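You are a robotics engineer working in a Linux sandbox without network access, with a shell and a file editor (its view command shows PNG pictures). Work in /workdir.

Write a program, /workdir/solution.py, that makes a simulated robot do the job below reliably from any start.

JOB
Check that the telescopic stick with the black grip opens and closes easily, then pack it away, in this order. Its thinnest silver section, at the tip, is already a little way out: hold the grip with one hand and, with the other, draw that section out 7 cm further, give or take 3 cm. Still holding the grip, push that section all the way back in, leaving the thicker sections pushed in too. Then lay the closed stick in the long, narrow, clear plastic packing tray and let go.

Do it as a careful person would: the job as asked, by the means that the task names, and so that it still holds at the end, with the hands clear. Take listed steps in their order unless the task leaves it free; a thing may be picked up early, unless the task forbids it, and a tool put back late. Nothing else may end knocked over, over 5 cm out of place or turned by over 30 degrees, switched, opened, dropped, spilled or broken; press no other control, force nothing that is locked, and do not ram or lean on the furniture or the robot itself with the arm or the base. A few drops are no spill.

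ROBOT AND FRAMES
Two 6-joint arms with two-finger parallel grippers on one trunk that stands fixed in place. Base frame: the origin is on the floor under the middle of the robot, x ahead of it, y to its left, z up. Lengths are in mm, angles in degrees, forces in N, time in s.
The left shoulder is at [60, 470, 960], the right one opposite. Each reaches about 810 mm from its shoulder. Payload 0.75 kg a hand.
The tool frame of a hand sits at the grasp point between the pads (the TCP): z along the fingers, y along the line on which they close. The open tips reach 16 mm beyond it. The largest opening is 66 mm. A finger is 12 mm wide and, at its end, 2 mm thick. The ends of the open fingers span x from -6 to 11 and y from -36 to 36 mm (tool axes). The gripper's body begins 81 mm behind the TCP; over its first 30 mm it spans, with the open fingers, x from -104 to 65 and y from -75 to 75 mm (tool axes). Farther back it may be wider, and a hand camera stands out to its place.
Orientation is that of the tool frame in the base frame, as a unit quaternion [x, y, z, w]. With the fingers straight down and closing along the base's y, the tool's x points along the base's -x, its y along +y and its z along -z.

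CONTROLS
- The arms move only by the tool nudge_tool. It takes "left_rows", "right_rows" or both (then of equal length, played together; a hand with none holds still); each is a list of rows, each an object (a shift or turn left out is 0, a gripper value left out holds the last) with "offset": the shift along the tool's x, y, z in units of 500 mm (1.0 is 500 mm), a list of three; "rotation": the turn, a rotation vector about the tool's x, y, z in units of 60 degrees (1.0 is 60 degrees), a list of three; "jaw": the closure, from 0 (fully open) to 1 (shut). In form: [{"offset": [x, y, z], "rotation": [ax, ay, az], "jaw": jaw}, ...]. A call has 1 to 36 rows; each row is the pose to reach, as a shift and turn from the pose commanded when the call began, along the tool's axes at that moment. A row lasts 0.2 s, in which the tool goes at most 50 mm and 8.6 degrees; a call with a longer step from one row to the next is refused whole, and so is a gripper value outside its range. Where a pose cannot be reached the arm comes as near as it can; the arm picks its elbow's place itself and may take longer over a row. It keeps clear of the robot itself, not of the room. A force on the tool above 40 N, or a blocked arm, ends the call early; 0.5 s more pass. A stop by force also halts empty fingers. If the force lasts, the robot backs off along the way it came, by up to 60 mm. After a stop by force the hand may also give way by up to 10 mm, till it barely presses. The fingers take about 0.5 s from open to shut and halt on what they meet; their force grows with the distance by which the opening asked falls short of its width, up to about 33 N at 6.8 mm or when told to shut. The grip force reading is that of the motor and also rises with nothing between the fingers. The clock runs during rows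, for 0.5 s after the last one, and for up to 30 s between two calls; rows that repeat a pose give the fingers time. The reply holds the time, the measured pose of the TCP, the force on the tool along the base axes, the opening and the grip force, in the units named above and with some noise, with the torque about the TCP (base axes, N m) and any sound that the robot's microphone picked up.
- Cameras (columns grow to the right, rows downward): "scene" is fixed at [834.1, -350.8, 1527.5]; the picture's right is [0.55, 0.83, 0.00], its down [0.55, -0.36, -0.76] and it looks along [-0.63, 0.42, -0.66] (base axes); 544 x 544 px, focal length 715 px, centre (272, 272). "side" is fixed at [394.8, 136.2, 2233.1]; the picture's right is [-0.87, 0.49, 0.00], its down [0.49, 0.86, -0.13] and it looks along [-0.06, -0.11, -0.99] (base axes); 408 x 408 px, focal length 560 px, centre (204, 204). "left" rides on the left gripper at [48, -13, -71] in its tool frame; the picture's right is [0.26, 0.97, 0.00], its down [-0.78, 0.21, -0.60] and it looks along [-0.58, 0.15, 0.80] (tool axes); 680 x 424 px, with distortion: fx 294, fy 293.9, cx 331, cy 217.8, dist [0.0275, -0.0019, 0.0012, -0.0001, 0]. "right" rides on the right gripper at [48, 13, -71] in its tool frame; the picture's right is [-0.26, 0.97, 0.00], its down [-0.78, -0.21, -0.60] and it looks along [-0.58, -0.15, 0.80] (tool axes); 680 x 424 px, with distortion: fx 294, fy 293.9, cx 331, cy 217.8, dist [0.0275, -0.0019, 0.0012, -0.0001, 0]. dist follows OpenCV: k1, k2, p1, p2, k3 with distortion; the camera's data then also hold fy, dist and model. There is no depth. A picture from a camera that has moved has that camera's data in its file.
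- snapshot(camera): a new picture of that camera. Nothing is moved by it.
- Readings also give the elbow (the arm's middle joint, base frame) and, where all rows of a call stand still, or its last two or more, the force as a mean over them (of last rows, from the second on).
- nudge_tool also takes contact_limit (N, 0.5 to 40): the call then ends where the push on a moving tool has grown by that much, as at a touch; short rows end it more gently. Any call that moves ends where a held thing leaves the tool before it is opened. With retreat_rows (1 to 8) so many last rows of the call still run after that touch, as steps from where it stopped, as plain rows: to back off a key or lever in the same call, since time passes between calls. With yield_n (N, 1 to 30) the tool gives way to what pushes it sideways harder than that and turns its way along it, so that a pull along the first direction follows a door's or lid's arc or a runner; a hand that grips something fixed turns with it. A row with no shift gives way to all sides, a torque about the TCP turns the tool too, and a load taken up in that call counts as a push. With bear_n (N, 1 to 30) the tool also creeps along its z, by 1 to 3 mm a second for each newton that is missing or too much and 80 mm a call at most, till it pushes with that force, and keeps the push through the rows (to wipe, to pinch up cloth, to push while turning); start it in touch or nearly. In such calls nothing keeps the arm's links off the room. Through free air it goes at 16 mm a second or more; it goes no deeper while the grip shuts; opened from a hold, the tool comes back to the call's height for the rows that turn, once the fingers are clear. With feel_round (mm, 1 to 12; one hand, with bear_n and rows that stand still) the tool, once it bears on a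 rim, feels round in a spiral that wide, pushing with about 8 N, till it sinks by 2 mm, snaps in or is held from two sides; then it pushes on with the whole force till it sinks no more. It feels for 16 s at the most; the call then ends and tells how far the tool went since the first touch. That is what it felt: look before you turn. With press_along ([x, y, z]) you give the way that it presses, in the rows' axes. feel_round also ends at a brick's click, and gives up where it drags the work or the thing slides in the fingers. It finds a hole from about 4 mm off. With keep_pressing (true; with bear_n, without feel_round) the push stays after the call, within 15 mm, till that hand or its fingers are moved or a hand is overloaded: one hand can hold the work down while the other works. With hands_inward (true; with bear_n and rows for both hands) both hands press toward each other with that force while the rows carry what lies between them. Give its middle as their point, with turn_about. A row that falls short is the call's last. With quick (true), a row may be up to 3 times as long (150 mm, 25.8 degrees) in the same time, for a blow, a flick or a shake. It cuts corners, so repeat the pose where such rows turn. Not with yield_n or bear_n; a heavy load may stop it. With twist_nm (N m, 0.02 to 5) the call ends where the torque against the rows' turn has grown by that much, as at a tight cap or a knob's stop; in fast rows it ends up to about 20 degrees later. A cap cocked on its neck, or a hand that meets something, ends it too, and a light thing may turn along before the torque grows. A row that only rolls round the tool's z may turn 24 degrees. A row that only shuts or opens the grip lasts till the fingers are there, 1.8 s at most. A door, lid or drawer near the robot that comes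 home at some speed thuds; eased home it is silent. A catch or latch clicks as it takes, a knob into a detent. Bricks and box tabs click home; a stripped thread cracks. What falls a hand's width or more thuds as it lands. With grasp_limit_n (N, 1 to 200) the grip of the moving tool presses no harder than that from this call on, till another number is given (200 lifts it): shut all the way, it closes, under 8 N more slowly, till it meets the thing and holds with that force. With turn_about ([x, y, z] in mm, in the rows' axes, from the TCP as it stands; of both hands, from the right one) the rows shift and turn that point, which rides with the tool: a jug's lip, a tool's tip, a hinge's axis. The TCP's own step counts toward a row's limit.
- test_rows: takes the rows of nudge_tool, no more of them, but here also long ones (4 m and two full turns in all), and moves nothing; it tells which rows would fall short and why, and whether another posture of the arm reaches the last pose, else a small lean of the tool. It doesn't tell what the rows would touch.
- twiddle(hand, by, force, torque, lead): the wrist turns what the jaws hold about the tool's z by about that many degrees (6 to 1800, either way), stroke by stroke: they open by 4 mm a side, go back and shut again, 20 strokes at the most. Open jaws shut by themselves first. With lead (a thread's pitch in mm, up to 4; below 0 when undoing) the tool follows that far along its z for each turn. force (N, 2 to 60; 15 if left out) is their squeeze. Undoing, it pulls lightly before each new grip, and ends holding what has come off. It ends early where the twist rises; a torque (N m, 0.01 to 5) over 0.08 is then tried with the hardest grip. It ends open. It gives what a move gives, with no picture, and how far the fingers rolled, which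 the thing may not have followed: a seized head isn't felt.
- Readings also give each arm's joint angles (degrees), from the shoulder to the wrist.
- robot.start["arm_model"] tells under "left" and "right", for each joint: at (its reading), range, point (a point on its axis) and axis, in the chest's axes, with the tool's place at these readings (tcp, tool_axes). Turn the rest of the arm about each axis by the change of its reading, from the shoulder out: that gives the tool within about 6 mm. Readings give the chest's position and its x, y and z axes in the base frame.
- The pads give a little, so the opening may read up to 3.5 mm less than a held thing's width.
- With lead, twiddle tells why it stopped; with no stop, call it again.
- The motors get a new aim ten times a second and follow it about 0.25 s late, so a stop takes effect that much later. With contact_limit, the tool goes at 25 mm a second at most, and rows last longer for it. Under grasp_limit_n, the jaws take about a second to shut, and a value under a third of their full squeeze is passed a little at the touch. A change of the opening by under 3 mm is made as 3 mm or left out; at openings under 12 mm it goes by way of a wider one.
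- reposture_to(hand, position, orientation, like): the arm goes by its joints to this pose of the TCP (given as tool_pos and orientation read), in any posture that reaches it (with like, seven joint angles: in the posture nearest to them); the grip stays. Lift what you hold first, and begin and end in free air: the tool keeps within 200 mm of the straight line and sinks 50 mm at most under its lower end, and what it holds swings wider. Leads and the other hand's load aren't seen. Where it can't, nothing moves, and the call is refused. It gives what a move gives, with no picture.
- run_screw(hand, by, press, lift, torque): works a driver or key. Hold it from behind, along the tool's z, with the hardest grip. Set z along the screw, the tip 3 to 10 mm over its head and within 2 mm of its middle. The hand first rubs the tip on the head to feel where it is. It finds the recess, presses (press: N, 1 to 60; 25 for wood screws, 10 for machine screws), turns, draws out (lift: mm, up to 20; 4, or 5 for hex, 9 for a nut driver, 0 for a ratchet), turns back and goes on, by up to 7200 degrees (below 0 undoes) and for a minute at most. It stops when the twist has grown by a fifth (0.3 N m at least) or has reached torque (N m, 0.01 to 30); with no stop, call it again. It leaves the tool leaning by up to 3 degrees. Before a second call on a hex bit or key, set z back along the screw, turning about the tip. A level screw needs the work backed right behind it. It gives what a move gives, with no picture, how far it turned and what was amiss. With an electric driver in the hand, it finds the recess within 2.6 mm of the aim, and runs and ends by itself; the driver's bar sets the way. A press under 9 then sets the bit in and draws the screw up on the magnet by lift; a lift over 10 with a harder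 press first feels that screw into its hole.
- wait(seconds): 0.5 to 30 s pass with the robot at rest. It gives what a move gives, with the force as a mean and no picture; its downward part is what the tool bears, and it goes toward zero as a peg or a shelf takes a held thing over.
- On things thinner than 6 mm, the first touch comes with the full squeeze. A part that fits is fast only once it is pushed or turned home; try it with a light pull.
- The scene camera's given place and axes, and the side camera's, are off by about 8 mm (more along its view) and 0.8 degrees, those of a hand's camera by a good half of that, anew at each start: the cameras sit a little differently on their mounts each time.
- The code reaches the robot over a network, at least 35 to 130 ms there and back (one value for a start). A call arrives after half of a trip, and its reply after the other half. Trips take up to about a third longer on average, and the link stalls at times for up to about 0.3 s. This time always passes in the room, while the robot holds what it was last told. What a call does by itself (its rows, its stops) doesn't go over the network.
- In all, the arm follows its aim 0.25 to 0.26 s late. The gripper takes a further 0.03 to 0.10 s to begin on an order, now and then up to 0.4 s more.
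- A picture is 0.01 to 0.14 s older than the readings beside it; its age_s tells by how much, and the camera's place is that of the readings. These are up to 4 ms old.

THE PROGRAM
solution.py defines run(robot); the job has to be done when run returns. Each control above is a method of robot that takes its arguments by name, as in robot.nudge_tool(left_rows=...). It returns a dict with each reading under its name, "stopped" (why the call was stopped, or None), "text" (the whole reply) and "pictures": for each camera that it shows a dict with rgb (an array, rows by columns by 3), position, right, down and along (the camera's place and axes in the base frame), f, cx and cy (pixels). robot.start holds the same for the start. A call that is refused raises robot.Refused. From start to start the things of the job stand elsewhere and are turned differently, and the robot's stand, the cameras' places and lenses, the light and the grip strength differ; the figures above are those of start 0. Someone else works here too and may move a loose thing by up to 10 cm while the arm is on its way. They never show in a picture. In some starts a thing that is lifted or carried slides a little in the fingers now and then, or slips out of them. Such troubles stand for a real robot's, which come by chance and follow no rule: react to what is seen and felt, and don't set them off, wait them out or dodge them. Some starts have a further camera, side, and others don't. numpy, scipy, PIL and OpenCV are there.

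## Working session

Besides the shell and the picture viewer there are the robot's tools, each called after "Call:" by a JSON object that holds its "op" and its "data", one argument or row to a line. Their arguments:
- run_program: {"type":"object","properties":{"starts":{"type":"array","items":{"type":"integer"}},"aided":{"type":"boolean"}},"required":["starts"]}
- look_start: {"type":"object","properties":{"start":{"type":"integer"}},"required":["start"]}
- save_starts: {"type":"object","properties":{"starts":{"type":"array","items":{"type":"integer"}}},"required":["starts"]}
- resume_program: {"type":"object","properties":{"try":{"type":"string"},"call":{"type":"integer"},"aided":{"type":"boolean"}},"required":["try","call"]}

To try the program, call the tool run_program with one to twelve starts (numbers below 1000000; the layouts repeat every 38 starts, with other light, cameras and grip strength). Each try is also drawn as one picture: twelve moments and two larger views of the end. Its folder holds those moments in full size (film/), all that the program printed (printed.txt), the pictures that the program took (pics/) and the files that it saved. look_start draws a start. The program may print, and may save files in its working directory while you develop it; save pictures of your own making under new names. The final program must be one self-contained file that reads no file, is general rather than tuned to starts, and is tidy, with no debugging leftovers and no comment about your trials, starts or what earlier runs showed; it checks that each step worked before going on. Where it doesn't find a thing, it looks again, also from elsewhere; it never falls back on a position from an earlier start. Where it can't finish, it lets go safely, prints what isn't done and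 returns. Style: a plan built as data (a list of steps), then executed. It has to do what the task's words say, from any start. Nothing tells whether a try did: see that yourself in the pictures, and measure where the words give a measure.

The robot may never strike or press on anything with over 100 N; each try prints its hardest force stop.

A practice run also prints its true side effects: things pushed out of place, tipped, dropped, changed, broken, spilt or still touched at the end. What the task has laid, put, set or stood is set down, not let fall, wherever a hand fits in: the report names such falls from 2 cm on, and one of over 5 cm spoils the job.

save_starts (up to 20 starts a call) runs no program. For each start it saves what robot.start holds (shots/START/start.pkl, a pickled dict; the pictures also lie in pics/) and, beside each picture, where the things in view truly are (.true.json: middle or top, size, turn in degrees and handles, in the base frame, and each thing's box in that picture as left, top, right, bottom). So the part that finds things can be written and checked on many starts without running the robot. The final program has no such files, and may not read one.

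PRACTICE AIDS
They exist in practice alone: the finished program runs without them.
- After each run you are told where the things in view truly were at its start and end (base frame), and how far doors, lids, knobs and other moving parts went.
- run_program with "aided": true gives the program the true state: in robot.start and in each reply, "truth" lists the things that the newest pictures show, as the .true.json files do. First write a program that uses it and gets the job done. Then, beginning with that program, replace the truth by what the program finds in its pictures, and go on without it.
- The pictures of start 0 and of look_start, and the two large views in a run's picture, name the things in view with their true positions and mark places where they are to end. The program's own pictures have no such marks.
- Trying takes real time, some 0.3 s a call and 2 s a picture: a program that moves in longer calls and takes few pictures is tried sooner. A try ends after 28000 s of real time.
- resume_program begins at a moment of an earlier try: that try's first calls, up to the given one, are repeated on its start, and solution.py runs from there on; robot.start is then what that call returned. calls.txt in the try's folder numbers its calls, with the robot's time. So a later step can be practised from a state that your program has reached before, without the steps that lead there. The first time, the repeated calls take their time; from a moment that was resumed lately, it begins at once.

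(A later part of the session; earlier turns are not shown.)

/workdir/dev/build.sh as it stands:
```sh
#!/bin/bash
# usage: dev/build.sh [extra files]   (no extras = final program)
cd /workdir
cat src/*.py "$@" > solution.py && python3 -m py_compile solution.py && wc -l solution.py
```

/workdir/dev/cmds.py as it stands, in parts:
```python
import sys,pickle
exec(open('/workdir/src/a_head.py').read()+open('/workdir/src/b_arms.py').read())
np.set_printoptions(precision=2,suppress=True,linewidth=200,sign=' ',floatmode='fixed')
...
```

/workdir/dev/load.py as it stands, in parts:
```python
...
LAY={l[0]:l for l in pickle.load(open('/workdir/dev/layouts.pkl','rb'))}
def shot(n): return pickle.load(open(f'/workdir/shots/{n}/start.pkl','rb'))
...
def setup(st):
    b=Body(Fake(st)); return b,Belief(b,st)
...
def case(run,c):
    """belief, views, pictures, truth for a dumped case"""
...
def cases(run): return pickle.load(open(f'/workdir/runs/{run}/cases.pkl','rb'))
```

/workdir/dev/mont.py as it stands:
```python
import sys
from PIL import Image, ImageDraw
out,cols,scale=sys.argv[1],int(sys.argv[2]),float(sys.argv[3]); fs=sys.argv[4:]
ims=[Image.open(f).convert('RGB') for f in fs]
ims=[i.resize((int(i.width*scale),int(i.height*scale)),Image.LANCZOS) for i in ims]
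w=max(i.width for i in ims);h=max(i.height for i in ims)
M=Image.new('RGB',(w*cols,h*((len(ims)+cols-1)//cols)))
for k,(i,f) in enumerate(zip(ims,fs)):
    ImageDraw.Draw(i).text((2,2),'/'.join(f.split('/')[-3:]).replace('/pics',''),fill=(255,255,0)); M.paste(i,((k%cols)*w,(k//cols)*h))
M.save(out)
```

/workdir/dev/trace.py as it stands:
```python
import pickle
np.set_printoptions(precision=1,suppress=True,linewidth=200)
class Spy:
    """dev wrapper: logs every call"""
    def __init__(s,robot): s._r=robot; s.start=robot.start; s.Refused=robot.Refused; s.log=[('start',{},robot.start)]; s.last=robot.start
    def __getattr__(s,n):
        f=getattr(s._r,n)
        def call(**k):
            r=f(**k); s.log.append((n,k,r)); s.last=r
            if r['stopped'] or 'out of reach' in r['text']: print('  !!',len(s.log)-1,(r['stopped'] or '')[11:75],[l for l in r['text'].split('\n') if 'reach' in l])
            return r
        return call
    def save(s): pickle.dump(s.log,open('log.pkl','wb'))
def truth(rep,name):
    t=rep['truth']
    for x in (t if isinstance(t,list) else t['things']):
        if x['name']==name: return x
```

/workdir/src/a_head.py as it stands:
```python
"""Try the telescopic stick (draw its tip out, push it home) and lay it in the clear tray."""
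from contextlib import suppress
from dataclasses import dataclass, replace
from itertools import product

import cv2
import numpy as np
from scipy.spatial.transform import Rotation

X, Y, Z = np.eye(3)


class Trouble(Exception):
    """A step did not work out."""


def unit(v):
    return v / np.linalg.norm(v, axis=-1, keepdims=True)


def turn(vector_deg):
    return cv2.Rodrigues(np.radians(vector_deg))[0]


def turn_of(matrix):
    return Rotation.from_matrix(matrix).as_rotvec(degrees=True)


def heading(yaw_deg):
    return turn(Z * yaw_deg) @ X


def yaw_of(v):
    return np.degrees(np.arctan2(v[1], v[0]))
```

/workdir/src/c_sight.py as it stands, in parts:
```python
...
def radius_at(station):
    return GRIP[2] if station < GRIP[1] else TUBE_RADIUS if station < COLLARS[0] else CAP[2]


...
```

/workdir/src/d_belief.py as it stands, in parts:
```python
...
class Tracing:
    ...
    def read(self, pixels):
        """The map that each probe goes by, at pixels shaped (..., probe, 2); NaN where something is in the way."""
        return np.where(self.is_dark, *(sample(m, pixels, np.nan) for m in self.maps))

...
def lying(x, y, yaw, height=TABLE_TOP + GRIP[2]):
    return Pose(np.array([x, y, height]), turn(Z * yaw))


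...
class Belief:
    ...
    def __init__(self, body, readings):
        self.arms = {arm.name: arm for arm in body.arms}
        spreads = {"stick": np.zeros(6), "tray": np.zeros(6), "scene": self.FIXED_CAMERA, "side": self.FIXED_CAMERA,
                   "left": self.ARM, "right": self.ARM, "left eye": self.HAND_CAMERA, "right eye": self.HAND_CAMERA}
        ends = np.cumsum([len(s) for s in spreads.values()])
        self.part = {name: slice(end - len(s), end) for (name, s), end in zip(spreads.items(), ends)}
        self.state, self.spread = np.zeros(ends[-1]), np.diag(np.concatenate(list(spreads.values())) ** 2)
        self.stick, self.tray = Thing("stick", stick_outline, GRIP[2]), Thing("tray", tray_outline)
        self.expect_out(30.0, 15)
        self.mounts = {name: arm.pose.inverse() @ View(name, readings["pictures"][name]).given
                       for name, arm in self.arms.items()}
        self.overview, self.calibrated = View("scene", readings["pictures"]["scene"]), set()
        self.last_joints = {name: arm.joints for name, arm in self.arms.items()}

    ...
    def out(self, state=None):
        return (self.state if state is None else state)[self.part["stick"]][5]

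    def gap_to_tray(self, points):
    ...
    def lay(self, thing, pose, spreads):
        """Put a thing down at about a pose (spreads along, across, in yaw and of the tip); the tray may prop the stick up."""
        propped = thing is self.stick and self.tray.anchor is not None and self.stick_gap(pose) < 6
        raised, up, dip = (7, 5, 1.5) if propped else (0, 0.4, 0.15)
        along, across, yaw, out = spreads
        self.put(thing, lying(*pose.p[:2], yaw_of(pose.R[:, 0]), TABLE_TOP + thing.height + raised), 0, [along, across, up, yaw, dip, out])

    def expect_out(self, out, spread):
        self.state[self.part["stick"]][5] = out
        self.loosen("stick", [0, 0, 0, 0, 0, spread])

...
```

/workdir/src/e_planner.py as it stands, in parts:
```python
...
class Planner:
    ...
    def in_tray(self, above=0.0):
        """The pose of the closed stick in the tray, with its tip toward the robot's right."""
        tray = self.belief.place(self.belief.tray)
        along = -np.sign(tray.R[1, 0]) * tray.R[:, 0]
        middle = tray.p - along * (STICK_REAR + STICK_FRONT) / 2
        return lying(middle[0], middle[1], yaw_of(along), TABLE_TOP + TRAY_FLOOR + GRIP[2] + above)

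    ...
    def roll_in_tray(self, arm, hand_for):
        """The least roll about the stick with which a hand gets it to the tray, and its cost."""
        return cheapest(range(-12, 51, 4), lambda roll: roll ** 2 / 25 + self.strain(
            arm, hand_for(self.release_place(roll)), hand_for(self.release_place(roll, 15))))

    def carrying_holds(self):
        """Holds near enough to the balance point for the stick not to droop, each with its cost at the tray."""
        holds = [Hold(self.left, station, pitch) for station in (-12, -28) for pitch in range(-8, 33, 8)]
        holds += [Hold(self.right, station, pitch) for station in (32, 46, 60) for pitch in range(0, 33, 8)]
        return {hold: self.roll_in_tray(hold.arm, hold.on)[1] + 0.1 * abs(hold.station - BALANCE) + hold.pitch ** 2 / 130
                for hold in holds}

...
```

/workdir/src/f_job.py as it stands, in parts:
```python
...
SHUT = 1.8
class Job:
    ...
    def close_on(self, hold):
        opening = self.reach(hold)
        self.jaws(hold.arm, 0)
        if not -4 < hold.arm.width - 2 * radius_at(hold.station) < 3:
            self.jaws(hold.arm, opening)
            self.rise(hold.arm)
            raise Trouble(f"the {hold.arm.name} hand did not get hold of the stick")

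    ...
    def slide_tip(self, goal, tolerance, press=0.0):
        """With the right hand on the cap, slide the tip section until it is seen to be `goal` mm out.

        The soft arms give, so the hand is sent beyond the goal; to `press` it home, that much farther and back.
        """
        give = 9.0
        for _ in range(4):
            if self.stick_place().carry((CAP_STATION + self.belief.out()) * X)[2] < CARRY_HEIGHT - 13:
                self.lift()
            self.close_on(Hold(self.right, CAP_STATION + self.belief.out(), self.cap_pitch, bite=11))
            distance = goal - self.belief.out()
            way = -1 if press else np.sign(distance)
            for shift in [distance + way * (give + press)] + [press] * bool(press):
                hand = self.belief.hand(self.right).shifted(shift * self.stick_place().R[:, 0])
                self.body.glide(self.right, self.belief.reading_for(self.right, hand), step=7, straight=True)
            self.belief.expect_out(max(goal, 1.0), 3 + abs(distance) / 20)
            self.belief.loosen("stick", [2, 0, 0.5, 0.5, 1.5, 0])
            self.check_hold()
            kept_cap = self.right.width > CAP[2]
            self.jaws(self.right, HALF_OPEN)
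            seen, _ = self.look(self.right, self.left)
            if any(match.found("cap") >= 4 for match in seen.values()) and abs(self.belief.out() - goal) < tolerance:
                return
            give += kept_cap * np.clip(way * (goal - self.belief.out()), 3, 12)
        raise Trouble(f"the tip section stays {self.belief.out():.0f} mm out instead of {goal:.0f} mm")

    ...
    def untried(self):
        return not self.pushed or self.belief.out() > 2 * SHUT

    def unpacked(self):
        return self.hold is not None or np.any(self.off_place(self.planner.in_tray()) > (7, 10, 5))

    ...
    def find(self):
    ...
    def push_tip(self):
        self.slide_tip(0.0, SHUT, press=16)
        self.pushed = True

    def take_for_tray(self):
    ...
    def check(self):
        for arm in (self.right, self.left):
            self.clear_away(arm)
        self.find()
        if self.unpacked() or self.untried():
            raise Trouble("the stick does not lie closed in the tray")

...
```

```bash
cd /workdir && cat > dev/sub.py <<'EOF'
def sub(p,old,new):
    s=open(p).read(); assert s.count(old)==1,(p,old,s.count(old)); open(p,'w').write(s.replace(old,new))
a='src/a_head.py'; b='src/b_arms.py'; c='src/c_sight.py'; d='src/d_belief.py'; e='src/e_planner.py'; f='src/f_job.py'
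EOF
python3 - <<'EOF'
exec(open('dev/sub.py').read())
sub(d,"""        self.expect_out(30.0, 15)
""","""        self.tip_home = False
        self.expect_out(30.0, 15)
""")
sub(d,"""        return (self.state if state is None else state)[self.part["stick"]][5]
""","""        \"\"\"How far the tip section is out. Once home it is taken to stay so, lest a dark hand over it pass for the cap.\"\"\"
        return 0.0 if self.tip_home else (self.state if state is None else state)[self.part["stick"]][5]
""")
sub(f,"""        self.slide_tip(0.0, SHUT, press=16)
        self.pushed = True
""","""        self.slide_tip(0.0, SHUT, press=16)
        self.pushed = self.belief.tip_home = True
""")
sub(f,"""        self.find()
        if self.unpacked() or self.untried():
""","""        self.belief.tip_home = False
        self.belief.expect_out(0.0, 1)
        self.find()
        self.belief.tip_home = not self.untried()
        if self.unpacked() or self.untried():
""")
sub(f,"2 * radius_at(hold.station) < 3:","2 * radius_at(hold.station) < 1.3:")
sub(f,"in_tray()) > (7, 10, 5))","in_tray()) > (8, 11, 5))")
EOF
grep -n "tip_home" src/*.py
```

```text
src/d_belief.py:193:        self.tip_home = False
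src/d_belief.py:231:        return 0.0 if self.tip_home else (self.state if state is None else state)[self.part["stick"]][5]
src/f_job.py:298:        self.pushed = self.belief.tip_home = True
src/f_job.py:333:        self.belief.tip_home = False
src/f_job.py:336:        self.belief.tip_home = not self.untried()
```

```bash
cd /workdir && cat > dev/reachmap.py <<'EOF'
exec(open('/workdir/dev/load.py').read())
b,bel=setup(shot(0)); pl=Planner(b,bel)
print('      '+' '.join(f'{x:8d}' for x in range(560,800,30)))
for y in range(240,-220,-45):
    row=[]
    for x in range(560,800,30):
        bel.lay(bel.tray,lying(x,y,90),(1,1,1,0)); H=pl.carrying_holds(); h=min(H,key=H.get)
        row.append(f'{h.arm.name[0]}{H[h]:3.0f}r{pl.roll_in_tray(h.arm,h.on)[0]:<3d}' if np.isfinite(H[h]) else '    -   ')
    print(f'{y:5d} '+' '.join(row))
print(sorted((int(l[2][0]),int(l[2][1])) for l in LAY.values())[-12:])
EOF
time python3 dev/reachmap.py
```

```text
           560      590      620      650      680      710      740      770
  240 l  3r0   l  4r4   l  8r8   l 13r12  l 25r20  l 41r28  l 65r36  l 97r48 
  195 l  4r0   l  6r4   l 10r8   l 18r16  l 31r24  l 49r32  l 73r40  l109r48 
  150 l  4r4   l  8r8   l 13r12  l 23r16  l 36r24  l 61r32  l 87r44      -   
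  105 l  7r4   l 11r8   l 18r12  l 29r20  l 48r28  l 74r40  l109r48      -   
   60 l 10r4   l 15r8   l 26r16  l 44r28  l 65r36  l 95r44      -        -   
   15 l 15r8   l 23r16  l 37r24  l 60r32  l 90r44      -        -        -   
  -30 r 13r4   r 21r16  r 35r24  r 53r32  r 79r40      -        -        -   
  -75 r  8r8   r 13r8   r 22r16  r 35r24  r 58r32  r 89r44      -        -   
 -120 r  5r4   r  8r8   r 16r12  r 26r20  r 43r28  r 68r36  r101r48      -   
 -165 r  2r4   r  6r8   r 11r8   r 21r16  r 34r24  r 54r32  r 84r44      -   
 -210 r  2r0   r  4r4   r  8r8   r 16r16  r 28r20  r 47r32  r 70r40  r102r48 
[(602, 15), (602, 43), (602, 126), (605, 62), (609, 78), (610, 137), (612, -89), (626, 66), (638, 58), (641, 14), (653, 127), (672, 69)]
real	0m13.252s
user	0m12.773s
sys	0m0.123s
```

```bash
cd /workdir && python3 - <<'EOF'
exec(open('dev/sub.py').read())
sub(f,"give += kept_cap * np.clip(way * (goal - self.belief.out()), 3, 12)","give = np.clip(give + kept_cap * way * (goal - self.belief.out()), 4, give + 12)")
EOF
python3 dev/mkdrop.py 11:pack:over:-25:-8 2:for_tray:1 20:pack:over:-38:10 22:grip:3 23:pack:over:30:-10 24:hold_out:2:0:25 && dev/build.sh dev/trace.py dev/hook.py dev/drop.py
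```

```text
1428 solution.py
```

Call:
{"op": "run_program", "data": {
  "starts": [11,2,20,22,23,24],
  "aided": true
}}

```text
start 11: the program ran to its end; ended at 124 s after 117 calls; force stops 0; side effects: none; picture: runs/020_start11/film.png
truly, at the start (base frame, mm): telescopic stick middle [456.0, 89.0, 940.0], turned -79.0 degrees; stick tip section middle [442.0, 13.0, 940.0], slid to 35.0 (shut 0.0, open 218.0); clear packing tray middle [572.0, -47.0, 937.0], turned 75.0 degrees; stick fourth section middle [452.0, 68.0, 940.0], slid to 0.0 (shut 0.0, open 218.0); stick third section middle [453.0, 72.0, 940.0], slid to 0.0 (shut 0.0, open 218.0); stick second section middle [454.0, 76.0, 940.0], slid to 0.0 (shut 0.0, open 218.0); stick first section middle [454.0, 80.0, 940.0], slid to 0.0 (shut 0.0, open 218.0); wrist cord middle [546.0, 231.0, 932.0]; zip case lid middle [512.0, 306.0, 945.0], turned to 167.3 degrees (shut 0.0, open 178.0); lid pocket cord middle [516.0, 307.0, 950.0]; white charging lead middle [495.0, 325.0, 940.0]; lid pocket cord middle [532.0, 309.0, 950.0]; lid pocket cord middle [545.0, 310.0, 950.0]; quick start card middle [546.0, 310.0, 943.0], turned 95.0 degrees; lid pocket cord middle [558.0, 311.0, 950.0]; small white plug middle [553.0, 321.0, 944.0], turned 95.0 degrees
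truly, at the end (base frame, mm): telescopic stick middle [564.0, -35.0, 944.0], turned -21.0 degrees; stick tip section middle [549.0, -74.0, 944.0], slid to 0.0 (shut 0.0, open 218.0); clear packing tray middle [560.0, -44.0, 937.0], turned 71.0 degrees; mirror tip middle [695.0, -225.0, 952.0], turned 68.0 degrees; magnet tip middle [710.0, -180.0, 956.0], turned 63.0 degrees; hook tip middle [695.0, -135.0, 960.0], turned 59.0 degrees; camera power button middle [682.0, 22.0, 956.0], slid to -0.0 (shut 0.0, open 2.0); camera light button middle [680.0, 39.0, 956.0], slid to -0.0 (shut 0.0, open 2.0); inspection camera middle [680.0, 39.0, 943.0], turned 98.0 degrees; practice drain pipe middle [748.0, -540.0, 990.0], turned 90.0 degrees
truly, parts that move: stick tip section slides from 0 (shut) to 218 (open) mm: 35 at the start, -0 to 105.3 on the way, 0 at the end; stick fourth section slides from 0 (shut) to 218 (open) mm: 0 at the start, 0 to 0.6 on the way, 0 at the end; stick third section slides from 0 (shut) to 218 (open) mm: 0 at the start, 0 to 0.5 on the way, 0 at the end; stick second section slides from 0 (shut) to 218 (open) mm: 0 at the start, 0 to 0.5 on the way, 0 at the end; stick first section slides from 0 (shut) to 218 (open) mm: 0 at the start, 0 to 0.4 on the way, 0 at the end; zip case lid turns from 0 (shut) to 178 (open) degrees: 167.3 at the start, 167.3 to 167.4 on the way, 167.4 at the end; camera light button slides from 0 (shut) to 2 (open) mm: -0 at the start, -0 to -0 on the way, -0 at the end; camera power button slides from 0 (shut) to 2 (open) mm: -0 at the start, -0 to -0 on the way, -0 at the end
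DROP at pack over -25.0 -8.0 # 100 [576.7 -33.4 964.5]
width after 0.0
Setback while trying to lay the stick in the tray: the stick slipped out of the fingers.
The stick has been opened and closed, and lies in the tray.

start 2: the program ran to its end; ended at 152 s after 147 calls; force stops 0; side effects: none; picture: runs/020_start2/film.png
truly, at the start (base frame, mm): telescopic stick middle [456.0, 88.0, 940.0], turned -79.0 degrees; stick tip section middle [442.0, 13.0, 940.0], slid to 35.0 (shut 0.0, open 218.0); clear packing tray middle [612.0, -89.0, 937.0], turned -92.0 degrees; stick fourth section middle [452.0, 68.0, 940.0], slid to 0.0 (shut 0.0, open 218.0); stick third section middle [453.0, 72.0, 940.0], slid to 0.0 (shut 0.0, open 218.0); stick second section middle [454.0, 76.0, 940.0], slid to 0.0 (shut 0.0, open 218.0); stick first section middle [454.0, 80.0, 940.0], slid to 0.0 (shut 0.0, open 218.0); microphone mute switch middle [319.0, 354.0, 1250.0], slid to 0.0 (shut 0.0, open 10.0); foam windscreen middle [248.0, 332.0, 1300.0], turned 72.0 degrees; microphone middle [286.0, 362.0, 1254.0], turned to 0.0 degrees (shut 0.0, open 25.0); wrist cord middle [546.0, 230.0, 932.0]; zip case lid middle [512.0, 305.0, 945.0], turned to 167.3 degrees (shut 0.0, open 178.0); lid pocket cord middle [516.0, 307.0, 950.0]; white charging lead middle [495.0, 325.0, 940.0]; lid pocket cord middle [532.0, 308.0, 950.0]; lid pocket cord middle [545.0, 310.0, 950.0]
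truly, at the end (base frame, mm): telescopic stick middle [617.0, -71.0, 945.0], turned -2.0 degrees; stick tip section middle [615.0, -113.0, 945.0], slid to 0.0 (shut 0.0, open 218.0); clear packing tray middle [612.0, -89.0, 937.0], turned -92.0 degrees; stick fourth section middle [616.0, -92.0, 945.0], slid to 0.0 (shut 0.0, open 218.0); stick third section middle [616.0, -88.0, 945.0], slid to 0.0 (shut 0.0, open 218.0); stick second section middle [616.0, -84.0, 945.0], slid to 0.0 (shut 0.0, open 218.0); stick first section middle [616.0, -80.0, 945.0], slid to 0.1 (shut 0.0, open 218.0); mirror tip middle [695.0, -225.0, 952.0], turned 68.0 degrees; magnet tip middle [710.0, -180.0, 956.0], turned 63.0 degrees; hook tip middle [695.0, -135.0, 960.0], turned 59.0 degrees; inspection camera middle [680.0, 39.0, 943.0], turned 98.0 degrees; practice drain pipe middle [748.0, -540.0, 990.0], turned 90.0 degrees
truly, parts that move: stick tip section slides from 0 (shut) to 218 (open) mm: 35 at the start, -0 to 106.8 on the way, 0 at the end; stick fourth section slides from 0 (shut) to 218 (open) mm: 0 at the start, 0 to 0.6 on the way, 0 at the end; stick third section slides from 0 (shut) to 218 (open) mm: 0 at the start, 0 to 0.5 on the way, 0 at the end; stick second section slides from 0 (shut) to 218 (open) mm: 0 at the start, 0 to 0.5 on the way, 0 at the end; stick first section slides from 0 (shut) to 218 (open) mm: 0 at the start, 0 to 0.4 on the way, 0.1 at the end; microphone mute switch slides from 0 (shut) to 10 (open) mm: 0 at the start, 0 to 0 on the way, 0 at the end; microphone turns from 0 (shut) to 25 (open) degrees: 0 at the start, 0 to 0 on the way, 0 at the end; zip case lid turns from 0 (shut) to 178 (open) degrees: 167.3 at the start, 167.3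 to 167.4 on the way, 167.4 at the end
DROP at for_tray 1 0.0 0.0 # 76 [468.7  89.8 972.6]
width after 0.0
Setback while trying to take a hold that gets to the tray: the stick slipped out of the fingers.
The stick has been opened and closed, and lies in the tray.

start 20: the program ran to its end; ended at 172 s after 172 calls; force stops 0; side effects: none; picture: runs/020_start20/film.png
truly, at the start (base frame, mm): telescopic stick middle [456.0, 138.0, 940.0], turned -79.0 degrees; stick tip section middle [442.0, 63.0, 940.0], slid to 35.0 (shut 0.0, open 218.0); clear packing tray middle [602.0, 43.0, 937.0], turned 87.0 degrees; wrist cord middle [546.0, 280.0, 932.0]; zip case lid middle [512.0, 355.0, 945.0], turned to 167.3 degrees (shut 0.0, open 178.0); lid pocket cord middle [516.0, 357.0, 950.0]; white charging lead middle [495.0, 375.0, 940.0]; lid pocket cord middle [532.0, 358.0, 950.0]; lid pocket cord middle [545.0, 360.0, 950.0]; quick start card middle [546.0, 360.0, 943.0], turned 95.0 degrees; lid pocket cord middle [558.0, 361.0, 950.0]; small white plug middle [554.0, 371.0, 944.0], turned 95.0 degrees; big white plug middle [549.0, 385.0, 941.0], turned 95.0 degrees; zip case middle [504.0, 442.0, 940.0], turned 95.0 degrees
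truly, at the end (base frame, mm): telescopic stick middle [599.0, 61.0, 945.0], turned 178.0 degrees; stick tip section middle [597.0, 18.0, 945.0], slid to 0.0 (shut 0.0, open 218.0); clear packing tray middle [597.0, 44.0, 937.0], turned 89.0 degrees; mirror tip middle [695.0, -175.0, 952.0], turned 68.0 degrees; magnet tip middle [710.0, -130.0, 956.0], turned 63.0 degrees; hook tip middle [695.0, -85.0, 960.0], turned 59.0 degrees; practice drain pipe middle [748.0, -490.0, 990.0], turned 90.0 degrees; practice wall middle [510.0, -710.0, 1080.0], turned 90.0 degrees
truly, parts that move: stick tip section slides from 0 (shut) to 218 (open) mm: 35 at the start, -0 to 103.4 on the way, 0 at the end; zip case lid turns from 0 (shut) to 178 (open) degrees: 167.3 at the start, 167.3 to 167.3 on the way, 167.3 at the end; camera power button slides from 0 (shut) to 2 (open) mm: -0 at the start, -0 to -0 on the way, -0 at the end; camera light button slides from 0 (shut) to 2 (open) mm: -0 at the start, -0 to -0 on the way, -0 at the end; stick first section slides from 0 (shut) to 218 (open) mm: 0 at the start, 0 to 0.4 on the way, 0.2 at the end; stick fourth section slides from 0 (shut) to 218 (open) mm: 0 at the start, 0 to 0.6 on the way, 0 at the end; stick third section slides from 0 (shut) to 218 (open) mm: 0 at the start, 0 to 0.5 on the way, 0.1 at the end; stick second section slides from 0 (shut) to 218 (open) mm: 0 at the start, 0 to 0.5 on the way, 0.1 at the end
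DROP at pack over -38.0 10.0 # 114 [601.7  74.  969.8]
width after 18.5
The stick has been opened and closed, and lies in the tray.

start 22: the program ran to its end; ended at 342 s after 258 calls; force stops 0; side effects: none; picture: runs/020_start22/film.png
truly, at the start (base frame, mm): telescopic stick middle [506.0, 238.0, 940.0], turned -79.0 degrees; stick tip section middle [492.0, 163.0, 940.0], slid to 35.0 (shut 0.0, open 218.0); clear packing tray middle [653.0, 127.0, 937.0], turned -85.0 degrees; wrist cord middle [596.0, 380.0, 932.0]; zip case lid middle [562.0, 455.0, 945.0], turned to 167.3 degrees (shut 0.0, open 178.0); quick start card middle [596.0, 460.0, 943.0], turned 95.0 degrees; lid pocket cord middle [608.0, 461.0, 950.0]
truly, at the end (base frame, mm): telescopic stick middle [647.0, 142.0, 945.0], turned -175.0 degrees; stick tip section middle [651.0, 101.0, 945.0], slid to 0.0 (shut 0.0, open 218.0); clear packing tray middle [649.0, 127.0, 937.0], turned -84.0 degrees; practice wall middle [560.0, -610.0, 1080.0], turned 90.0 degrees; practice wall hatch middle [620.0, -608.0, 1014.0], turned to 0.0 degrees (shut 0.0, open 130.0); mirror tip middle [745.0, -75.0, 952.0], turned 68.0 degrees; practice drain pipe middle [798.0, -390.0, 990.0], turned 90.0 degrees
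truly, parts that move: stick tip section slides from 0 (shut) to 218 (open) mm: 35 at the start, -0 to 106 on the way, 0 at the end; zip case lid turns from 0 (shut) to 178 (open) degrees: 167.3 at the start, 167.3 to 167.4 on the way, 167.4 at the end; practice wall hatch turns from 0 (shut) to 130 (open) degrees: 0 at the start, 0 to 0 on the way, 0 at the end; camera power button slides from 0 (shut) to 2 (open) mm: -0 at the start, -0 to -0 on the way, -0 at the end; camera light button slides from 0 (shut) to 2 (open) mm: -0 at the start, -0 to -0 on the way, -0 at the end; viewer power button slides from 0 (shut) to 2 (open) mm: -0 at the start, -0 to -0 on the way, -0 at the end; stick fourth section slides from 0 (shut) to 218 (open) mm: 0 at the start, 0 to 0.6 on the way, 0 at the end; stick third section slides from 0 (shut) to 218 (open) mm: 0 at the start, 0 to 0.5 on the way, 0 at the end
DROP at grip 3 0.0 0.0 # 31 [440.7 171.4 944.1]
width after 15.4
Setback while trying to take the black grip in the left hand: things lie otherwise than was planned for.
Setback while trying to take the black grip in the left hand: the right hand does not see the stick.
Setback while trying to take the black grip in the left hand: the right hand does not see the stick.
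Setback while trying to take the black grip in the left hand: the right hand does not see the stick.
Setback while trying to take the black grip in the left hand: the right hand does not see the stick.
Setback while trying to take the black grip in the left hand: the right hand does not see the stick.
Setback while trying to take the black grip in the left hand: the right hand does not see the stick.
Setback while trying to take the black grip in the left hand: the right hand does not see the stick.
The stick has been opened and closed, and lies in the tray.

start 23: the program ran to its end; ended at 134 s after 114 calls; force stops 0; side effects: none; picture: runs/020_start23/film.png
truly, at the start (base frame, mm): telescopic stick middle [456.0, 139.0, 940.0], turned -79.0 degrees; stick tip section middle [442.0, 63.0, 940.0], slid to 35.0 (shut 0.0, open 218.0); clear packing tray middle [565.0, -11.0, 937.0], turned 93.0 degrees; foam windscreen middle [248.0, 382.0, 1300.0], turned 72.0 degrees; microphone middle [285.0, 412.0, 1254.0], turned to 0.0 degrees (shut 0.0, open 25.0); wrist cord middle [546.0, 281.0, 932.0]; zip case lid middle [512.0, 356.0, 945.0], turned to 167.3 degrees (shut 0.0, open 178.0); lid pocket cord middle [516.0, 357.0, 950.0]; white charging lead middle [495.0, 375.0, 940.0]; lid pocket cord middle [532.0, 359.0, 950.0]; lid pocket cord middle [545.0, 360.0, 950.0]; quick start card middle [546.0, 360.0, 943.0], turned 95.0 degrees; lid pocket cord middle [558.0, 361.0, 950.0]; small white plug middle [553.0, 371.0, 944.0], turned 95.0 degrees; big white plug middle [549.0, 386.0, 941.0], turned 95.0 degrees; camera light button middle [680.0, 89.0, 956.0], slid to -0.0 (shut 0.0, open 2.0)
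truly, at the end (base frame, mm): telescopic stick middle [565.0, 3.0, 944.0], turned -177.0 degrees; stick tip section middle [567.0, -39.0, 944.0], slid to 0.0 (shut 0.0, open 218.0); clear packing tray middle [565.0, -11.0, 937.0], turned 93.0 degrees; stick fourth section middle [566.0, -18.0, 944.0], slid to 0.0 (shut 0.0, open 218.0); stick third section middle [565.0, -14.0, 944.0], slid to 0.0 (shut 0.0, open 218.0); mirror tip middle [695.0, -175.0, 952.0], turned 68.0 degrees; stick second section middle [565.0, -10.0, 944.0], slid to 0.0 (shut 0.0, open 218.0); magnet tip middle [710.0, -130.0, 956.0], turned 63.0 degrees; hook tip middle [695.0, -85.0, 960.0], turned 59.0 degrees; practice drain pipe middle [748.0, -490.0, 990.0], turned 90.0 degrees
truly, parts that move: stick tip section slides from 0 (shut) to 218 (open) mm: 35 at the start, -0 to 104.6 on the way, 0 at the end; microphone turns from 0 (shut) to 25 (open) degrees: 0 at the start, 0 to 0 on the way, 0 at the end; zip case lid turns from 0 (shut) to 178 (open) degrees: 167.3 at the start, 167.3 to 167.3 on the way, 167.3 at the end; camera light button slides from 0 (shut) to 2 (open) mm: -0 at the start, -0 to -0 on the way, -0 at the end; camera power button slides from 0 (shut) to 2 (open) mm: -0 at the start, -0 to -0 on the way, -0 at the end; stick fourth section slides from 0 (shut) to 218 (open) mm: 0 at the start, 0 to 0.6 on the way, 0 at the end; stick third section slides from 0 (shut) to 218 (open) mm: 0 at the start, 0 to 0.5 on the way, 0 at the end; stick second section slides from 0 (shut) to 218 (open) mm: 0 at the start, 0 to 0.5 on the way, 0 at the end
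DROP at pack over 30.0 -10.0 # 102 [565.8   3.5 974.7]
width after 0.0
Setback while trying to lay the stick in the tray: the stick slipped out of the fingers.
The stick has been opened and closed, and lies in the tray.

start 24: the program ran to its end; ended at 203 s after 165 calls; force stops 1, the hardest at 40 N; side effects: none; picture: runs/020_start24/film.png
truly, at the start (base frame, mm): telescopic stick middle [456.0, 88.0, 940.0], turned -79.0 degrees; stick tip section middle [442.0, 13.0, 940.0], slid to 35.0 (shut 0.0, open 218.0); clear packing tray middle [534.0, 26.0, 937.0], turned 93.0 degrees; wrist cord middle [546.0, 230.0, 932.0]; zip case lid middle [512.0, 305.0, 945.0], turned to 167.3 degrees (shut 0.0, open 178.0); lid pocket cord middle [516.0, 307.0, 950.0]; white charging lead middle [495.0, 325.0, 940.0]; lid pocket cord middle [532.0, 308.0, 950.0]; lid pocket cord middle [545.0, 310.0, 950.0]; quick start card middle [546.0, 310.0, 943.0], turned 95.0 degrees; lid pocket cord middle [558.0, 311.0, 950.0]; small white plug middle [554.0, 321.0, 944.0], turned 95.0 degrees; big white plug middle [549.0, 335.0, 941.0], turned 95.0 degrees; zip case middle [504.0, 392.0, 940.0], turned 95.0 degrees; warranty card middle [397.0, 455.0, 930.0], turned 107.0 degrees; mirror tip middle [695.0, -225.0, 952.0], turned 68.0 degrees
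truly, at the end (base frame, mm): telescopic stick middle [563.0, 50.0, 945.0], turned -163.0 degrees; stick tip section middle [576.0, 10.0, 945.0], slid to 0.0 (shut 0.0, open 218.0); clear packing tray middle [568.0, 34.0, 937.0], turned 107.0 degrees; mirror tip middle [695.0, -225.0, 952.0], turned 68.0 degrees; magnet tip middle [710.0, -180.0, 956.0], turned 63.0 degrees; hook tip middle [695.0, -135.0, 960.0], turned 59.0 degrees; stick third section middle [568.0, 34.0, 945.0], slid to 0.0 (shut 0.0, open 218.0); stick second section middle [567.0, 38.0, 945.0], slid to 0.0 (shut 0.0, open 218.0); stick first section middle [566.0, 42.0, 945.0], slid to 0.0 (shut 0.0, open 218.0); camera power button middle [682.0, 22.0, 956.0], slid to -0.0 (shut 0.0, open 2.0); camera light button middle [680.0, 39.0, 956.0], slid to -0.0 (shut 0.0, open 2.0); inspection camera middle [680.0, 39.0, 943.0], turned 98.0 degrees; practice drain pipe middle [748.0, -540.0, 990.0], turned 90.0 degrees
truly, parts that move: stick tip section slides from 0 (shut) to 218 (open) mm: 35 at the start, -0 to 104.7 on the way, 0 at the end; zip case lid turns from 0 (shut) to 178 (open) degrees: 167.3 at the start, 167.3 to 167.4 on the way, 167.4 at the end; camera light button slides from 0 (shut) to 2 (open) mm: -0 at the start, -0 to -0 on the way, -0 at the end; camera power button slides from 0 (shut) to 2 (open) mm: -0 at the start, -0 to -0 on the way, -0 at the end; viewer power button slides from 0 (shut) to 2 (open) mm: -0 at the start, -0 to -0 on the way, -0 at the end; stick first section slides from 0 (shut) to 218 (open) mm: 0 at the start, 0 to 0.5 on the way, 0 at the end; stick second section slides from 0 (shut) to 218 (open) mm: 0 at the start, 0 to 0.5 on the way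, 0 at the end; stick third section slides from 0 (shut) to 218 (open) mm: 0 at the start, 0 to 0.5 on the way, 0 at the end
DROP at hold_out 2 0.0 25.0 # 62 [472.6   4.7 963.4]
width after 0.0
Setback while trying to hold the tip out to the right hand: the stick slipped out of the fingers.
  !! 136 row 8 (left hand): the force on the tool passed its limit at 40  []
The stick has been opened and closed, and lies in the tray.
```

```bash
cd /workdir && awk '/DROP/{f=1} f' runs/020_start22/dbg.txt | cut -c1-330 | awk 'NR<=52' | grep -v "^        .*scene:76/76"; echo ------; awk '/DROP/{f=1} f' runs/020_start24/dbg.txt | grep -v "^        " | cut -c1-130 | awk 'NR<=32'
```

```text
DROP at grip 3 0.0 0.0 # 31 [440.7 171.4 944.1]
width after 15.4
   #33 move left [423.2  84.5 952.9] miss[ 0.4 -1.5 -0.5] 0.3deg n3 F[ 5.4 -6.3  2.3] elbow1165
   #35 move left [423.2  84.5 949.8] miss[0.6 1.1 2.1] 0.3deg n2 F[-4.4  5.7 -3.2] elbow1167
 > #35 let_go 44.0
   #37 move left [423.8  85.7 982.1] miss[-0.6 -2.2 -5.9] 0.6deg n1 F[ 18.8 -21.2   6.7] elbow1157
   #40 stick [441.5 173.8 940.2] yaw-101.1 dip0.0 out35.3 |T [456. 182. 940.] yaw-13.0 tip77.3 dz0.0
        left:27/27 x27/27 c0.52 s0.4 | scene:37/37 x9/9 c0.58 s1.0 | side:46/49 x18/21 c0.52 s0.6
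   #40 tray [638.3 118.4 929.7] yaw-84.7 |T [653. 127. 937.] yaw-85.0
 > #41 close_on right 90 p32
   #44 move right [423.1  80.3 983.7] miss[-1.5 -0.9 -2.8] 0.4deg n1 F[-1.1 -1.2 -1.9] elbow1159
   #47 stick [442.  173.9 940.3] yaw-101.1 dip0.0 out35.4 |T [456. 182. 940.] yaw-13.0 tip77.3 dz0.0
        right:30/37 x5/10 c0.45 s1.3 | scene:43/44 x15/16 c0.53 s0.4 | side:45/46 x17/18 c0.55 s0.3
   #47 tray [638.7 118.7 929.7] yaw-84.7 |T [653. 127. 937.] yaw-85.0
   #48 move right [423.7  80.4 983.7] miss[ 0.8 -1.1  1.9] 0.3deg n1 F[-7.  -9.  -3.8] elbow1153
   #51 stick [442.5 175.1 940.3] yaw-101.1 dip-0.0 out35.4 |T [456. 182. 940.] yaw-13.0 tip77.3 dz0.0
        right:33/40 x7/13 c0.41 s1.2 | scene:42/42 x14/14 c0.54 s0.4 | side:42/42 x14/14 c0.56 s0.3
   #51 tray [639.2 119.7 929.7] yaw-84.7 |T [653. 127. 937.] yaw-85.0
   #52 move right [424.1  81.6 983.8] miss[-1.5  1.7 -4.2] 0.5deg n1 F[10.5 15.   4.6] elbow1137
   #55 stick [442.6 175.3 940.4] yaw-101.1 dip0.0 out35.4 |T [456. 182. 940.] yaw-13.0 tip77.3 dz0.0
        right:32/39 x7/12 c0.42 s0.7 | scene:39/39 x11/11 c0.56 s0.2 | side:44/44 x16/16 c0.57 s0.3
   #55 tray [639.3 119.8 929.7] yaw-84.7 |T [653. 127. 937.] yaw-85.0
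   #58 move right [424.2  81.8 968.8] miss[-0.  -0.2  4. ] 0.5deg n3 F[ -7.2 -10.3  -1.3] elbow1148
   #61 stick [442.8 176.  940.7] yaw-101.0 dip-0.6 out95.0 |T [456. 182. 940.] yaw-13.0 tip77.3 dz0.0
        right:BAD 18/33 x5/7 c0.49 s1.7 | scene:42/42 x14/14 c0.54 s0.3 | side:42/43 x14/15 c0.58 s0.2 | right:48/50 x22/23 c0.50 s3.6 | scene:BAD 24/39 x0/11 c0.40 s0.6 | side:BAD 27/40 x2/12 c0.43 s0.5 | right:28/39 x9/11 c0.45 s2.1 | scene:44/48 x16/20 c0.51 s2.6 | side:42/50 x14/22 c0.48 s1.2 | right:48/50 x22/23 c0.50 s2.9 
   #61 tray [639.4 119.9 929.7] yaw-84.7 |T [653. 127. 937.] yaw-85.0
Setback while trying to take the black grip in the left hand: things lie otherwise than was planned for.
== find #61 t77.3 cal['left', 'right'] play [0.2 1.8 0.5 0.3 0.2 0.2] [0.2 1.5 0.8 0.4 0.3 0.2]
   #65 stick [442.8 175.6 940.7] yaw-101.0 dip-0.5 out95.7 |T [456. 182. 940.] yaw-13.0 tip77.3 dz0.0
        left:BAD 0/0 x0/0 c0.00 s0.0 | right:27/38 x9/11 c0.46 s0.5 | scene:47/48 x19/20 c0.52 s0.6 | side:42/50 x14/22 c0.48 s0.5 | left:BAD 0/0 x0/0 c0.00 s0.0 | right:46/48 x20/21 c0.51 s3.5 | scene:BAD 30/45 x4/17 c0.44 s2.2 | side:BAD 29/46 x3/18 c0.39 s0.9 | left:BAD 0/0 x0/0 c0.00 s0.0 | right:45/47 x19/20 c0.52 s4.8 | sc
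   #65 tray [639.4 119.8 929.7] yaw-84.7 |T [653. 127. 937.] yaw-85.0
== take_grip #65 t77.3 cal['left', 'right'] 
 > #65 close_on right 118 p32
   #66 move right [424.7  75.8 982.7] miss[ 1.1  2.  -4.1] 0.4deg n1 F[-1.  -0.7 -1.7] elbow1140
   #68 move right [419.2  54.7 985.4] miss[-1.4  1.6  5.1] 0.6deg n1 F[13.4 15.   4.7] elbow1177
   #71 stick [442.6 175.4 940.7] yaw-101.0 dip-0.5 out95.8 |T [456. 182. 940.] yaw-13.0 tip77.3 dz0.0
        right:36/46 x9/18 c0.41 s1.8 | scene:47/47 x19/19 c0.51 s0.4 | side:48/56 x20/28 c0.43 s0.3 | right:52/53 x26/26 c0.50 s2.7 | scene:36/47 x10/19 c0.46 s3.1 | side:BAD 31/55 x3/27 c0.36 s1.6 | right:52/53 x26/26 c0.50 s4.1 | scene:43/53 x17/25 c0.46 s2.7 | side:BAD 34/58 x6/30 c0.37 s2.0 | right:50/53 x24/26 c0.50 s2.9 | 
   #71 tray [639.2 119.6 929.7] yaw-84.7 |T [653. 127. 937.] yaw-85.0
   #72 move right [419.1  54.4 985.4] miss[-0.1 -0.9  4.1] 0.2deg n1 F[ -8.9 -10.3  -4.4] elbow1174
   #75 stick [442.6 175.3 940.8] yaw-101.0 dip-0.5 out95.9 |T [456. 182. 940.] yaw-13.0 tip77.3 dz0.0
        right:BAD 36/49 x10/22 c0.37 s1.0 | scene:48/48 x20/20 c0.50 s0.4 | side:48/57 x20/29 c0.42 s0.2 | right:52/53 x26/26 c0.49 s2.4 | scene:37/48 x11/20 c0.46 s3.2 | side:BAD 29/58 x1/30 c0.33 s0.8 | right:52/53 x26/26 c0.49 s3.8 | scene:43/55 x17/27 c0.45 s2.7 | side:BAD 30/61 x2/33 c0.32 s1.4 | right:51/53 x24/26 c0.49 s2
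   #75 tray [639.2 119.6 929.7] yaw-84.7 |T [653. 127. 937.] yaw-85.0
Setback while trying to take the black grip in the left hand: the right hand does not see the stick.
== find #75 t103.3 cal['left', 'right'] play [0.2 1.8 0.5 0.3 0.2 0.2] [0.2 1.5 0.8 0.4 0.3 0.2]
------
DROP at hold_out 2 0.0 25.0 # 62 [472.6   4.7 963.4]
width after 0.0
 > #67 let_go
Setback while trying to hold the tip out to the right hand: the stick slipped out of the fingers.
== find #68 t90.7 cal['left', 'right'] play [0.3 1.9 0.5 0.3 0.2 0.2] [0.2 1.7 0.6 0.4 0.3 0.2]
   #72 stick [456.3  -3.4 940.4] yaw-65.3 dip0.0 out34.4 |T [449.   4. 941.] yaw-155.0 tip76.1 dz0.0
   #72 tray [574.9  26.5 930. ] yaw107.4 |T [568.  34. 937.] yaw107.0
== take_grip #72 t90.7 cal['left', 'right'] 
 > #72 close_on left -12 p16
   #74 move left [450.   10.2 984.3] miss[-0.7  0.5 -3.6] 0.5deg n1 F[-12.8  14.4  -8.3] elbow1184
   #77 stick [455.9  -2.8 940.5] yaw-65.2 dip0.0 out34.6 |T [449.   4. 941.] yaw-155.0 tip76.1 dz0.0
   #77 tray [575.   26.7 930. ] yaw107.4 |T [568.  34. 937.] yaw107.0
   #78 move left [449.8  10.4 969.4] miss[ 0.5 -0.7 -2.8] 0.3deg n1 F[-5.2  4.8 -5.9] elbow1186
   #81 stick [455.9  -2.7 940.5] yaw-65.2 dip-0.0 out34.8 |T [449.   4. 941.] yaw-155.0 tip76.1 dz0.0
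   #81 tray [575.   26.7 930.1] yaw107.4 |T [568.  34. 937.] yaw107.0
   #85 move left [449.8  10.5 949.4] miss[-0.1  0.3  1.2] 0.2deg n4 F[-1.9  1.6 -2.4] elbow1188
   #88 stick [456.   -2.7 940.5] yaw-65.2 dip-0.0 out34.9 |T [449.   4. 941.] yaw-155.0 tip76.1 dz0.0
   #88 tray [575.1  26.7 930.1] yaw107.4 |T [568.  34. 937.] yaw107.0
   width 20.4 force 26.0
== hold_out #89 t123.8 cal['left', 'right'] 
 > #89 lift
   #90 move left [450.6  10.2 977.5] miss[ 0.6 -0.8  2. ] 0.2deg n1 F[ 0.8 -2.3 -1. ] elbow1187
   #93 stick [456.6  -3.8 969.2] yaw-65.1 dip-0.3 out34.8 |T [450.   3. 969.] yaw-155.0 tip77.0 dz0.0
   #93 tray [575.1  26.7 930.1] yaw107.4 |T [568.  34. 937.] yaw107.0
 > #93 carry [449.1  -3.8 967. ] 967.0
   #95 move left [449.5  10.2 977.5] miss[-0.3  0.7 -2.4] 0.5deg n2 F[ 3.8 -5.2 -3.6] elbow1170
   #99 stick [448.6  -4.1 965.1] yaw-89.7 dip0.4 out34.8 |T [441.   3. 965.] yaw180.0 tip77.0 dz0.0
   #99 tray [575.1  26.7 930.1] yaw107.4 |T [568.  34. 937.] yaw107.0
== draw_tip #99 t130.9 cal['left', 'right'] 
 > #99 slide_tip 104.54144732596811 12
 > #99 close_on right 196 p24
   #101 move right [ 449.2 -202.7 1005.6] miss[ 0.4 -0.2 -1.5] 0.5deg n1 F[13.9  6.9  3.9] elbow1250
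```

```bash
cd /workdir && cat dev/cases.py; cat dev/casepic.py; sed -n 50,70p dev/load.py
```

```text
"""cases.py run... : replay a run with its own solution.py and dump the belief before each update -> cases.pkl"""
import sys,pickle,os,types,tempfile
for run in sys.argv[1:]:
    d=f'/workdir/runs/{run}'; log=pickle.load(open(d+'/log.pkl','rb'))
    m=types.ModuleType('sol'); sys.modules['sol']=m; exec(open(d+'/solution.py').read(),m.__dict__)
    class Refused(Exception): pass
    class R:
        start=log[0][-1]; i=0
        def __getattr__(s,n):
            def call(**k):
                R.i+=1; assert log[R.i][0]==n,(R.i,n); return log[R.i][-1]
            return call
    R.Refused=Refused
    cases=[]; up=m.Belief.update
    def update(self,views,thing):
        t=[(None if x.anchor is None else (x.anchor.p,x.anchor.R),x.holder and x.holder.name) for x in (self.stick,self.tray)]
        cases.append(dict(at=R.i,views=[v.name for v in views],thing=thing.name,state=self.state.copy(),spread=self.spread.copy(),things=t,cal=set(self.calibrated)))
        return up(self,views,thing)
    m.Belief.update=update
    os.chdir(tempfile.mkdtemp()); m.Spy.save=lambda s:None
    m.run(R()); pickle.dump(cases,open(d+'/cases.pkl','wb')); print(run,len(cases),R.i,len(log))
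exec(open('/workdir/dev/load.py').read())
# casepic.py run at thing cam[,cam] scale
run,at,th,cams,sc=sys.argv[1],int(sys.argv[2]),sys.argv[3],sys.argv[4].split(','),float(sys.argv[5])
c=[c for c in cases(run) if c['at']==at and c['thing']==th][0]
bel,views,pics,T=case(run,c); thing=getattr(bel,th); ims=[]
bel.loosen(th,bel.SLIPS[0] if thing.holder else bel.NUDGES[0])
for v in views:
    m=bel.observe(v,thing); print(v.name,show(m))
    if v.name in cams:
        im=draw(bel,v,pics[v.name]['rgb'],[thing],state=m.state,sc=sc,mask=True)
        if v.name in('scene','side'):
            px=v.pixels((bel.eye(v).inverse()@bel.place(thing)).carry(np.array([[-190,0,0],[200+bel.out(),0,0.]])))*sc
            a,b=np.maximum(px.min(0)-20*sc,0).astype(int),(px.max(0)+20*sc).astype(int); im=im[a[1]:b[1],a[0]:b[0]]
            if im.shape[0]>im.shape[1]: im=np.ascontiguousarray(np.rot90(im))
        ims.append(im)
sheet(ims,1)
    pics={}
    for e in log[:i+1]: pics.update(e[-1].get('pictures',{}))
    T={}
    for e in log[max(0,i-4):i+1]:
        if 'truth' in e[-1]:
            for k,n in (('stick','telescopic stick'),('tray','clear packing tray'),('tip','stick tip section')):
                if truth(e[-1],n): T[k]=truth(e[-1],n)
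    return bel,[View(n,pics[n]) for n in c['views']],pics,T
def cases(run): return pickle.load(open(f'/workdir/runs/{run}/cases.pkl','rb'))
```

```bash
cd /workdir && time python3 dev/cases.py 020_start22 | tail -1 && python3 dev/casepic.py 020_start22 47 stick right 1.6 && cp /tmp/m.png /tmp/m1.png && python3 dev/casepic.py 020_start22 61 stick right 1.6 && python3 dev/mont.py /tmp/m2.png 1 1 /tmp/m1.png /tmp/m.png; python3 - <<'EOF'
exec(open('/workdir/dev/load.py').read())
for c in cases('020_start22'):
    if c['thing']=='stick' and c['at']<66:
        bel,*_=case('020_start22',c)
        print(c['at'],c['views'],{n:bel.state[bel.part[n]] for n in ('left','right','scene','side','right eye')}.values())
EOF
```

```text
020_start22 96 258 259
right OK  sh0.81 c0.45 s1.3 butt:5/5 grip:25/27 grip end:0/5
scene OK  sh0.98 c0.53 s0.4 butt:4/4 collars:6/7 grip:28/28 grip end:5/5
side OK  sh0.98 c0.55 s0.3 butt:5/5 cap:6/7 collars:1/1 grip:28/28 grip end:5/5
right BAD sh0.55 c0.49 s1.7 collars:0/2 grip:13/26 grip end:5/5
scene OK  sh1.00 c0.54 s0.3 butt:4/4 collars:5/5 grip:28/28 grip end:5/5
side OK  sh0.98 c0.58 s0.2 butt:5/5 cap:0/1 collars:4/4 grip:28/28 grip end:5/5
8 ['scene', 'side'] dict_values([array([0., 0., 0., 0., 0., 0., 0., 0., 0.]), array([0., 0., 0., 0., 0., 0., 0., 0., 0.]), array([0., 0., 0., 0., 0., 0.]), array([0., 0., 0., 0., 0., 0.]), array([0., 0., 0., 0., 0., 0.])])
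14 ['left', 'scene', 'side'] dict_values([array([-0., -0., -0.,  0., -0., -0.,  0., -0., -0.]), array([0., 0., 0., 0., 0., 0., 0., 0., 0.]), array([ 2.4, -4.6, -7.8, -0.4, -0.3, -0. ]), array([-5.8, -4.5, -4.9,  0.3, -0.4,  0.2]), array([0., 0., 0., 0., 0., 0.])])
18 ['left', 'scene', 'side'] dict_values([array([ 0.7, -0.3,  0.5,  1.6,  1.8,  0. , -1.2,  0.1,  0.2]), array([0., 0., 0., 0., 0., 0., 0., 0., 0.]), array([ 1.7, -5. , -8.5, -0.4, -0.3, -0. ]), array([-5.7, -4.1, -5. ,  0.3, -0.4,  0.2]), array([0., 0., 0., 0., 0., 0.])])
22 ['left', 'scene', 'side'] dict_values([array([ 1.5, -1. ,  0.8, -1. ,  0.6,  1.1, -4.2,  1.7, -0.9]), array([0., 0., 0., 0., 0., 0., 0., 0., 0.]), array([-0.5, -5. , -7.9, -0.4, -0.4, -0.1]), array([-6.5, -2.6, -5.3,  0.2, -0.4,  0.1]), array([0., 0., 0., 0., 0., 0.])])
27 ['left', 'scene', 'side'] dict_values([array([ 1.5, -0.9,  0.8, -1.1,  0.5,  1.2, -4.2,  1.7, -1. ]), array([0., 0., 0., 0., 0., 0., 0., 0., 0.]), array([-0.5, -5.2, -7.9, -0.4, -0.4, -0.1]), array([-6. , -2.7, -5.4,  0.2, -0.5,  0.1]), array([0., 0., 0., 0., 0., 0.])])
40 ['left', 'scene', 'side'] dict_values([array([ 1.4, -0.9,  0.9, -1. ,  0.5,  1.2, -4.2,  1.8, -1. ]), array([0., 0., 0., 0., 0., 0., 0., 0., 0.]), array([-0.4, -5.5, -7.8, -0.4, -0.4, -0.1]), array([-5.5, -2.8, -5.5,  0.2, -0.5,  0.1]), array([0., 0., 0., 0., 0., 0.])])
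47 ['right', 'scene', 'side'] dict_values([array([ 1.5, -0.9,  1.1, -0.9, -0. ,  0.9, -4.7,  1.5, -1. ]), array([ 0., -0.,  0.,  0.,  0.,  0.,  0.,  0.,  0.]), array([ 0.4, -5.9, -7.8, -0.5, -0.4, -0.1]), array([-5.2, -2.6, -5.5,  0.2, -0.5,  0.1]), array([ 1.6,  1.6, -4.7, -0. , -0. , -0.4])])
51 ['right', 'scene', 'side'] dict_values([array([ 1.5, -0.9,  1.1, -0.9, -0. ,  0.9, -4.6,  1.5, -0.9]), array([ 0.8, -0.9, -0.6,  1.7,  0.1, -0.1, -0.9, -0.3,  0.3]), array([ 0.4, -5.6, -8.1, -0.5, -0.4, -0.1]), array([-5.3, -2.8, -5.3,  0.2, -0.5,  0.1]), array([ 1.6,  1.6, -4.7, -0. , -0. , -0.4])])
55 ['right', 'scene', 'side'] dict_values([array([ 1.4, -0.9,  1.1, -0.9,  0. ,  0.7, -4.7,  1.9, -1.1]), array([ 0.4, -1.1, -0.2,  2.9, -0.1, -1. , -1.9, -2.5, -0.5]), array([ 0.7, -5.3, -8.9, -0.5, -0.4, -0. ]), array([-4.3, -2.6, -5.4,  0.2, -0.5,  0.1]), array([ 1.5,  1.4, -4.7, -0.2,  0. , -0.3])])
61 ['right', 'scene', 'side'] dict_values([array([ 1.4, -0.9,  1.1, -0.9, -0. ,  0.7, -4.7,  1.9, -1.1]), array([ 0.3, -0.9, -0.5,  3.1,  0.1, -0.9, -2.2, -3. , -0.7]), array([ 0.8, -5.2, -9. , -0.5, -0.4, -0. ]), array([-3.8, -2.6, -5.5,  0.2, -0.5,  0.1]), array([ 1.5,  1.4, -4.7, -0.2,  0. , -0.3])])
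65 ['left', 'right', 'scene', 'side'] dict_values([array([ 1.3, -0.9,  1.1, -0.9, -0. ,  0.7, -4.7,  1.9, -1. ]), array([ 0.2, -1.4,  0.7,  2.5,  0.1, -1.9, -2.5, -3.8, -0.3]), array([ 0.7, -4.7, -9. , -0.5, -0.4, -0. ]), array([-3.6, -2.6, -5.4,  0.2, -0.5,  0.1]), array([ 1.5,  1.4, -4.8, -0.2,  0. , -0.3])])
real	2m27.149s
user	2m27.030s
sys	0m2.901s
```

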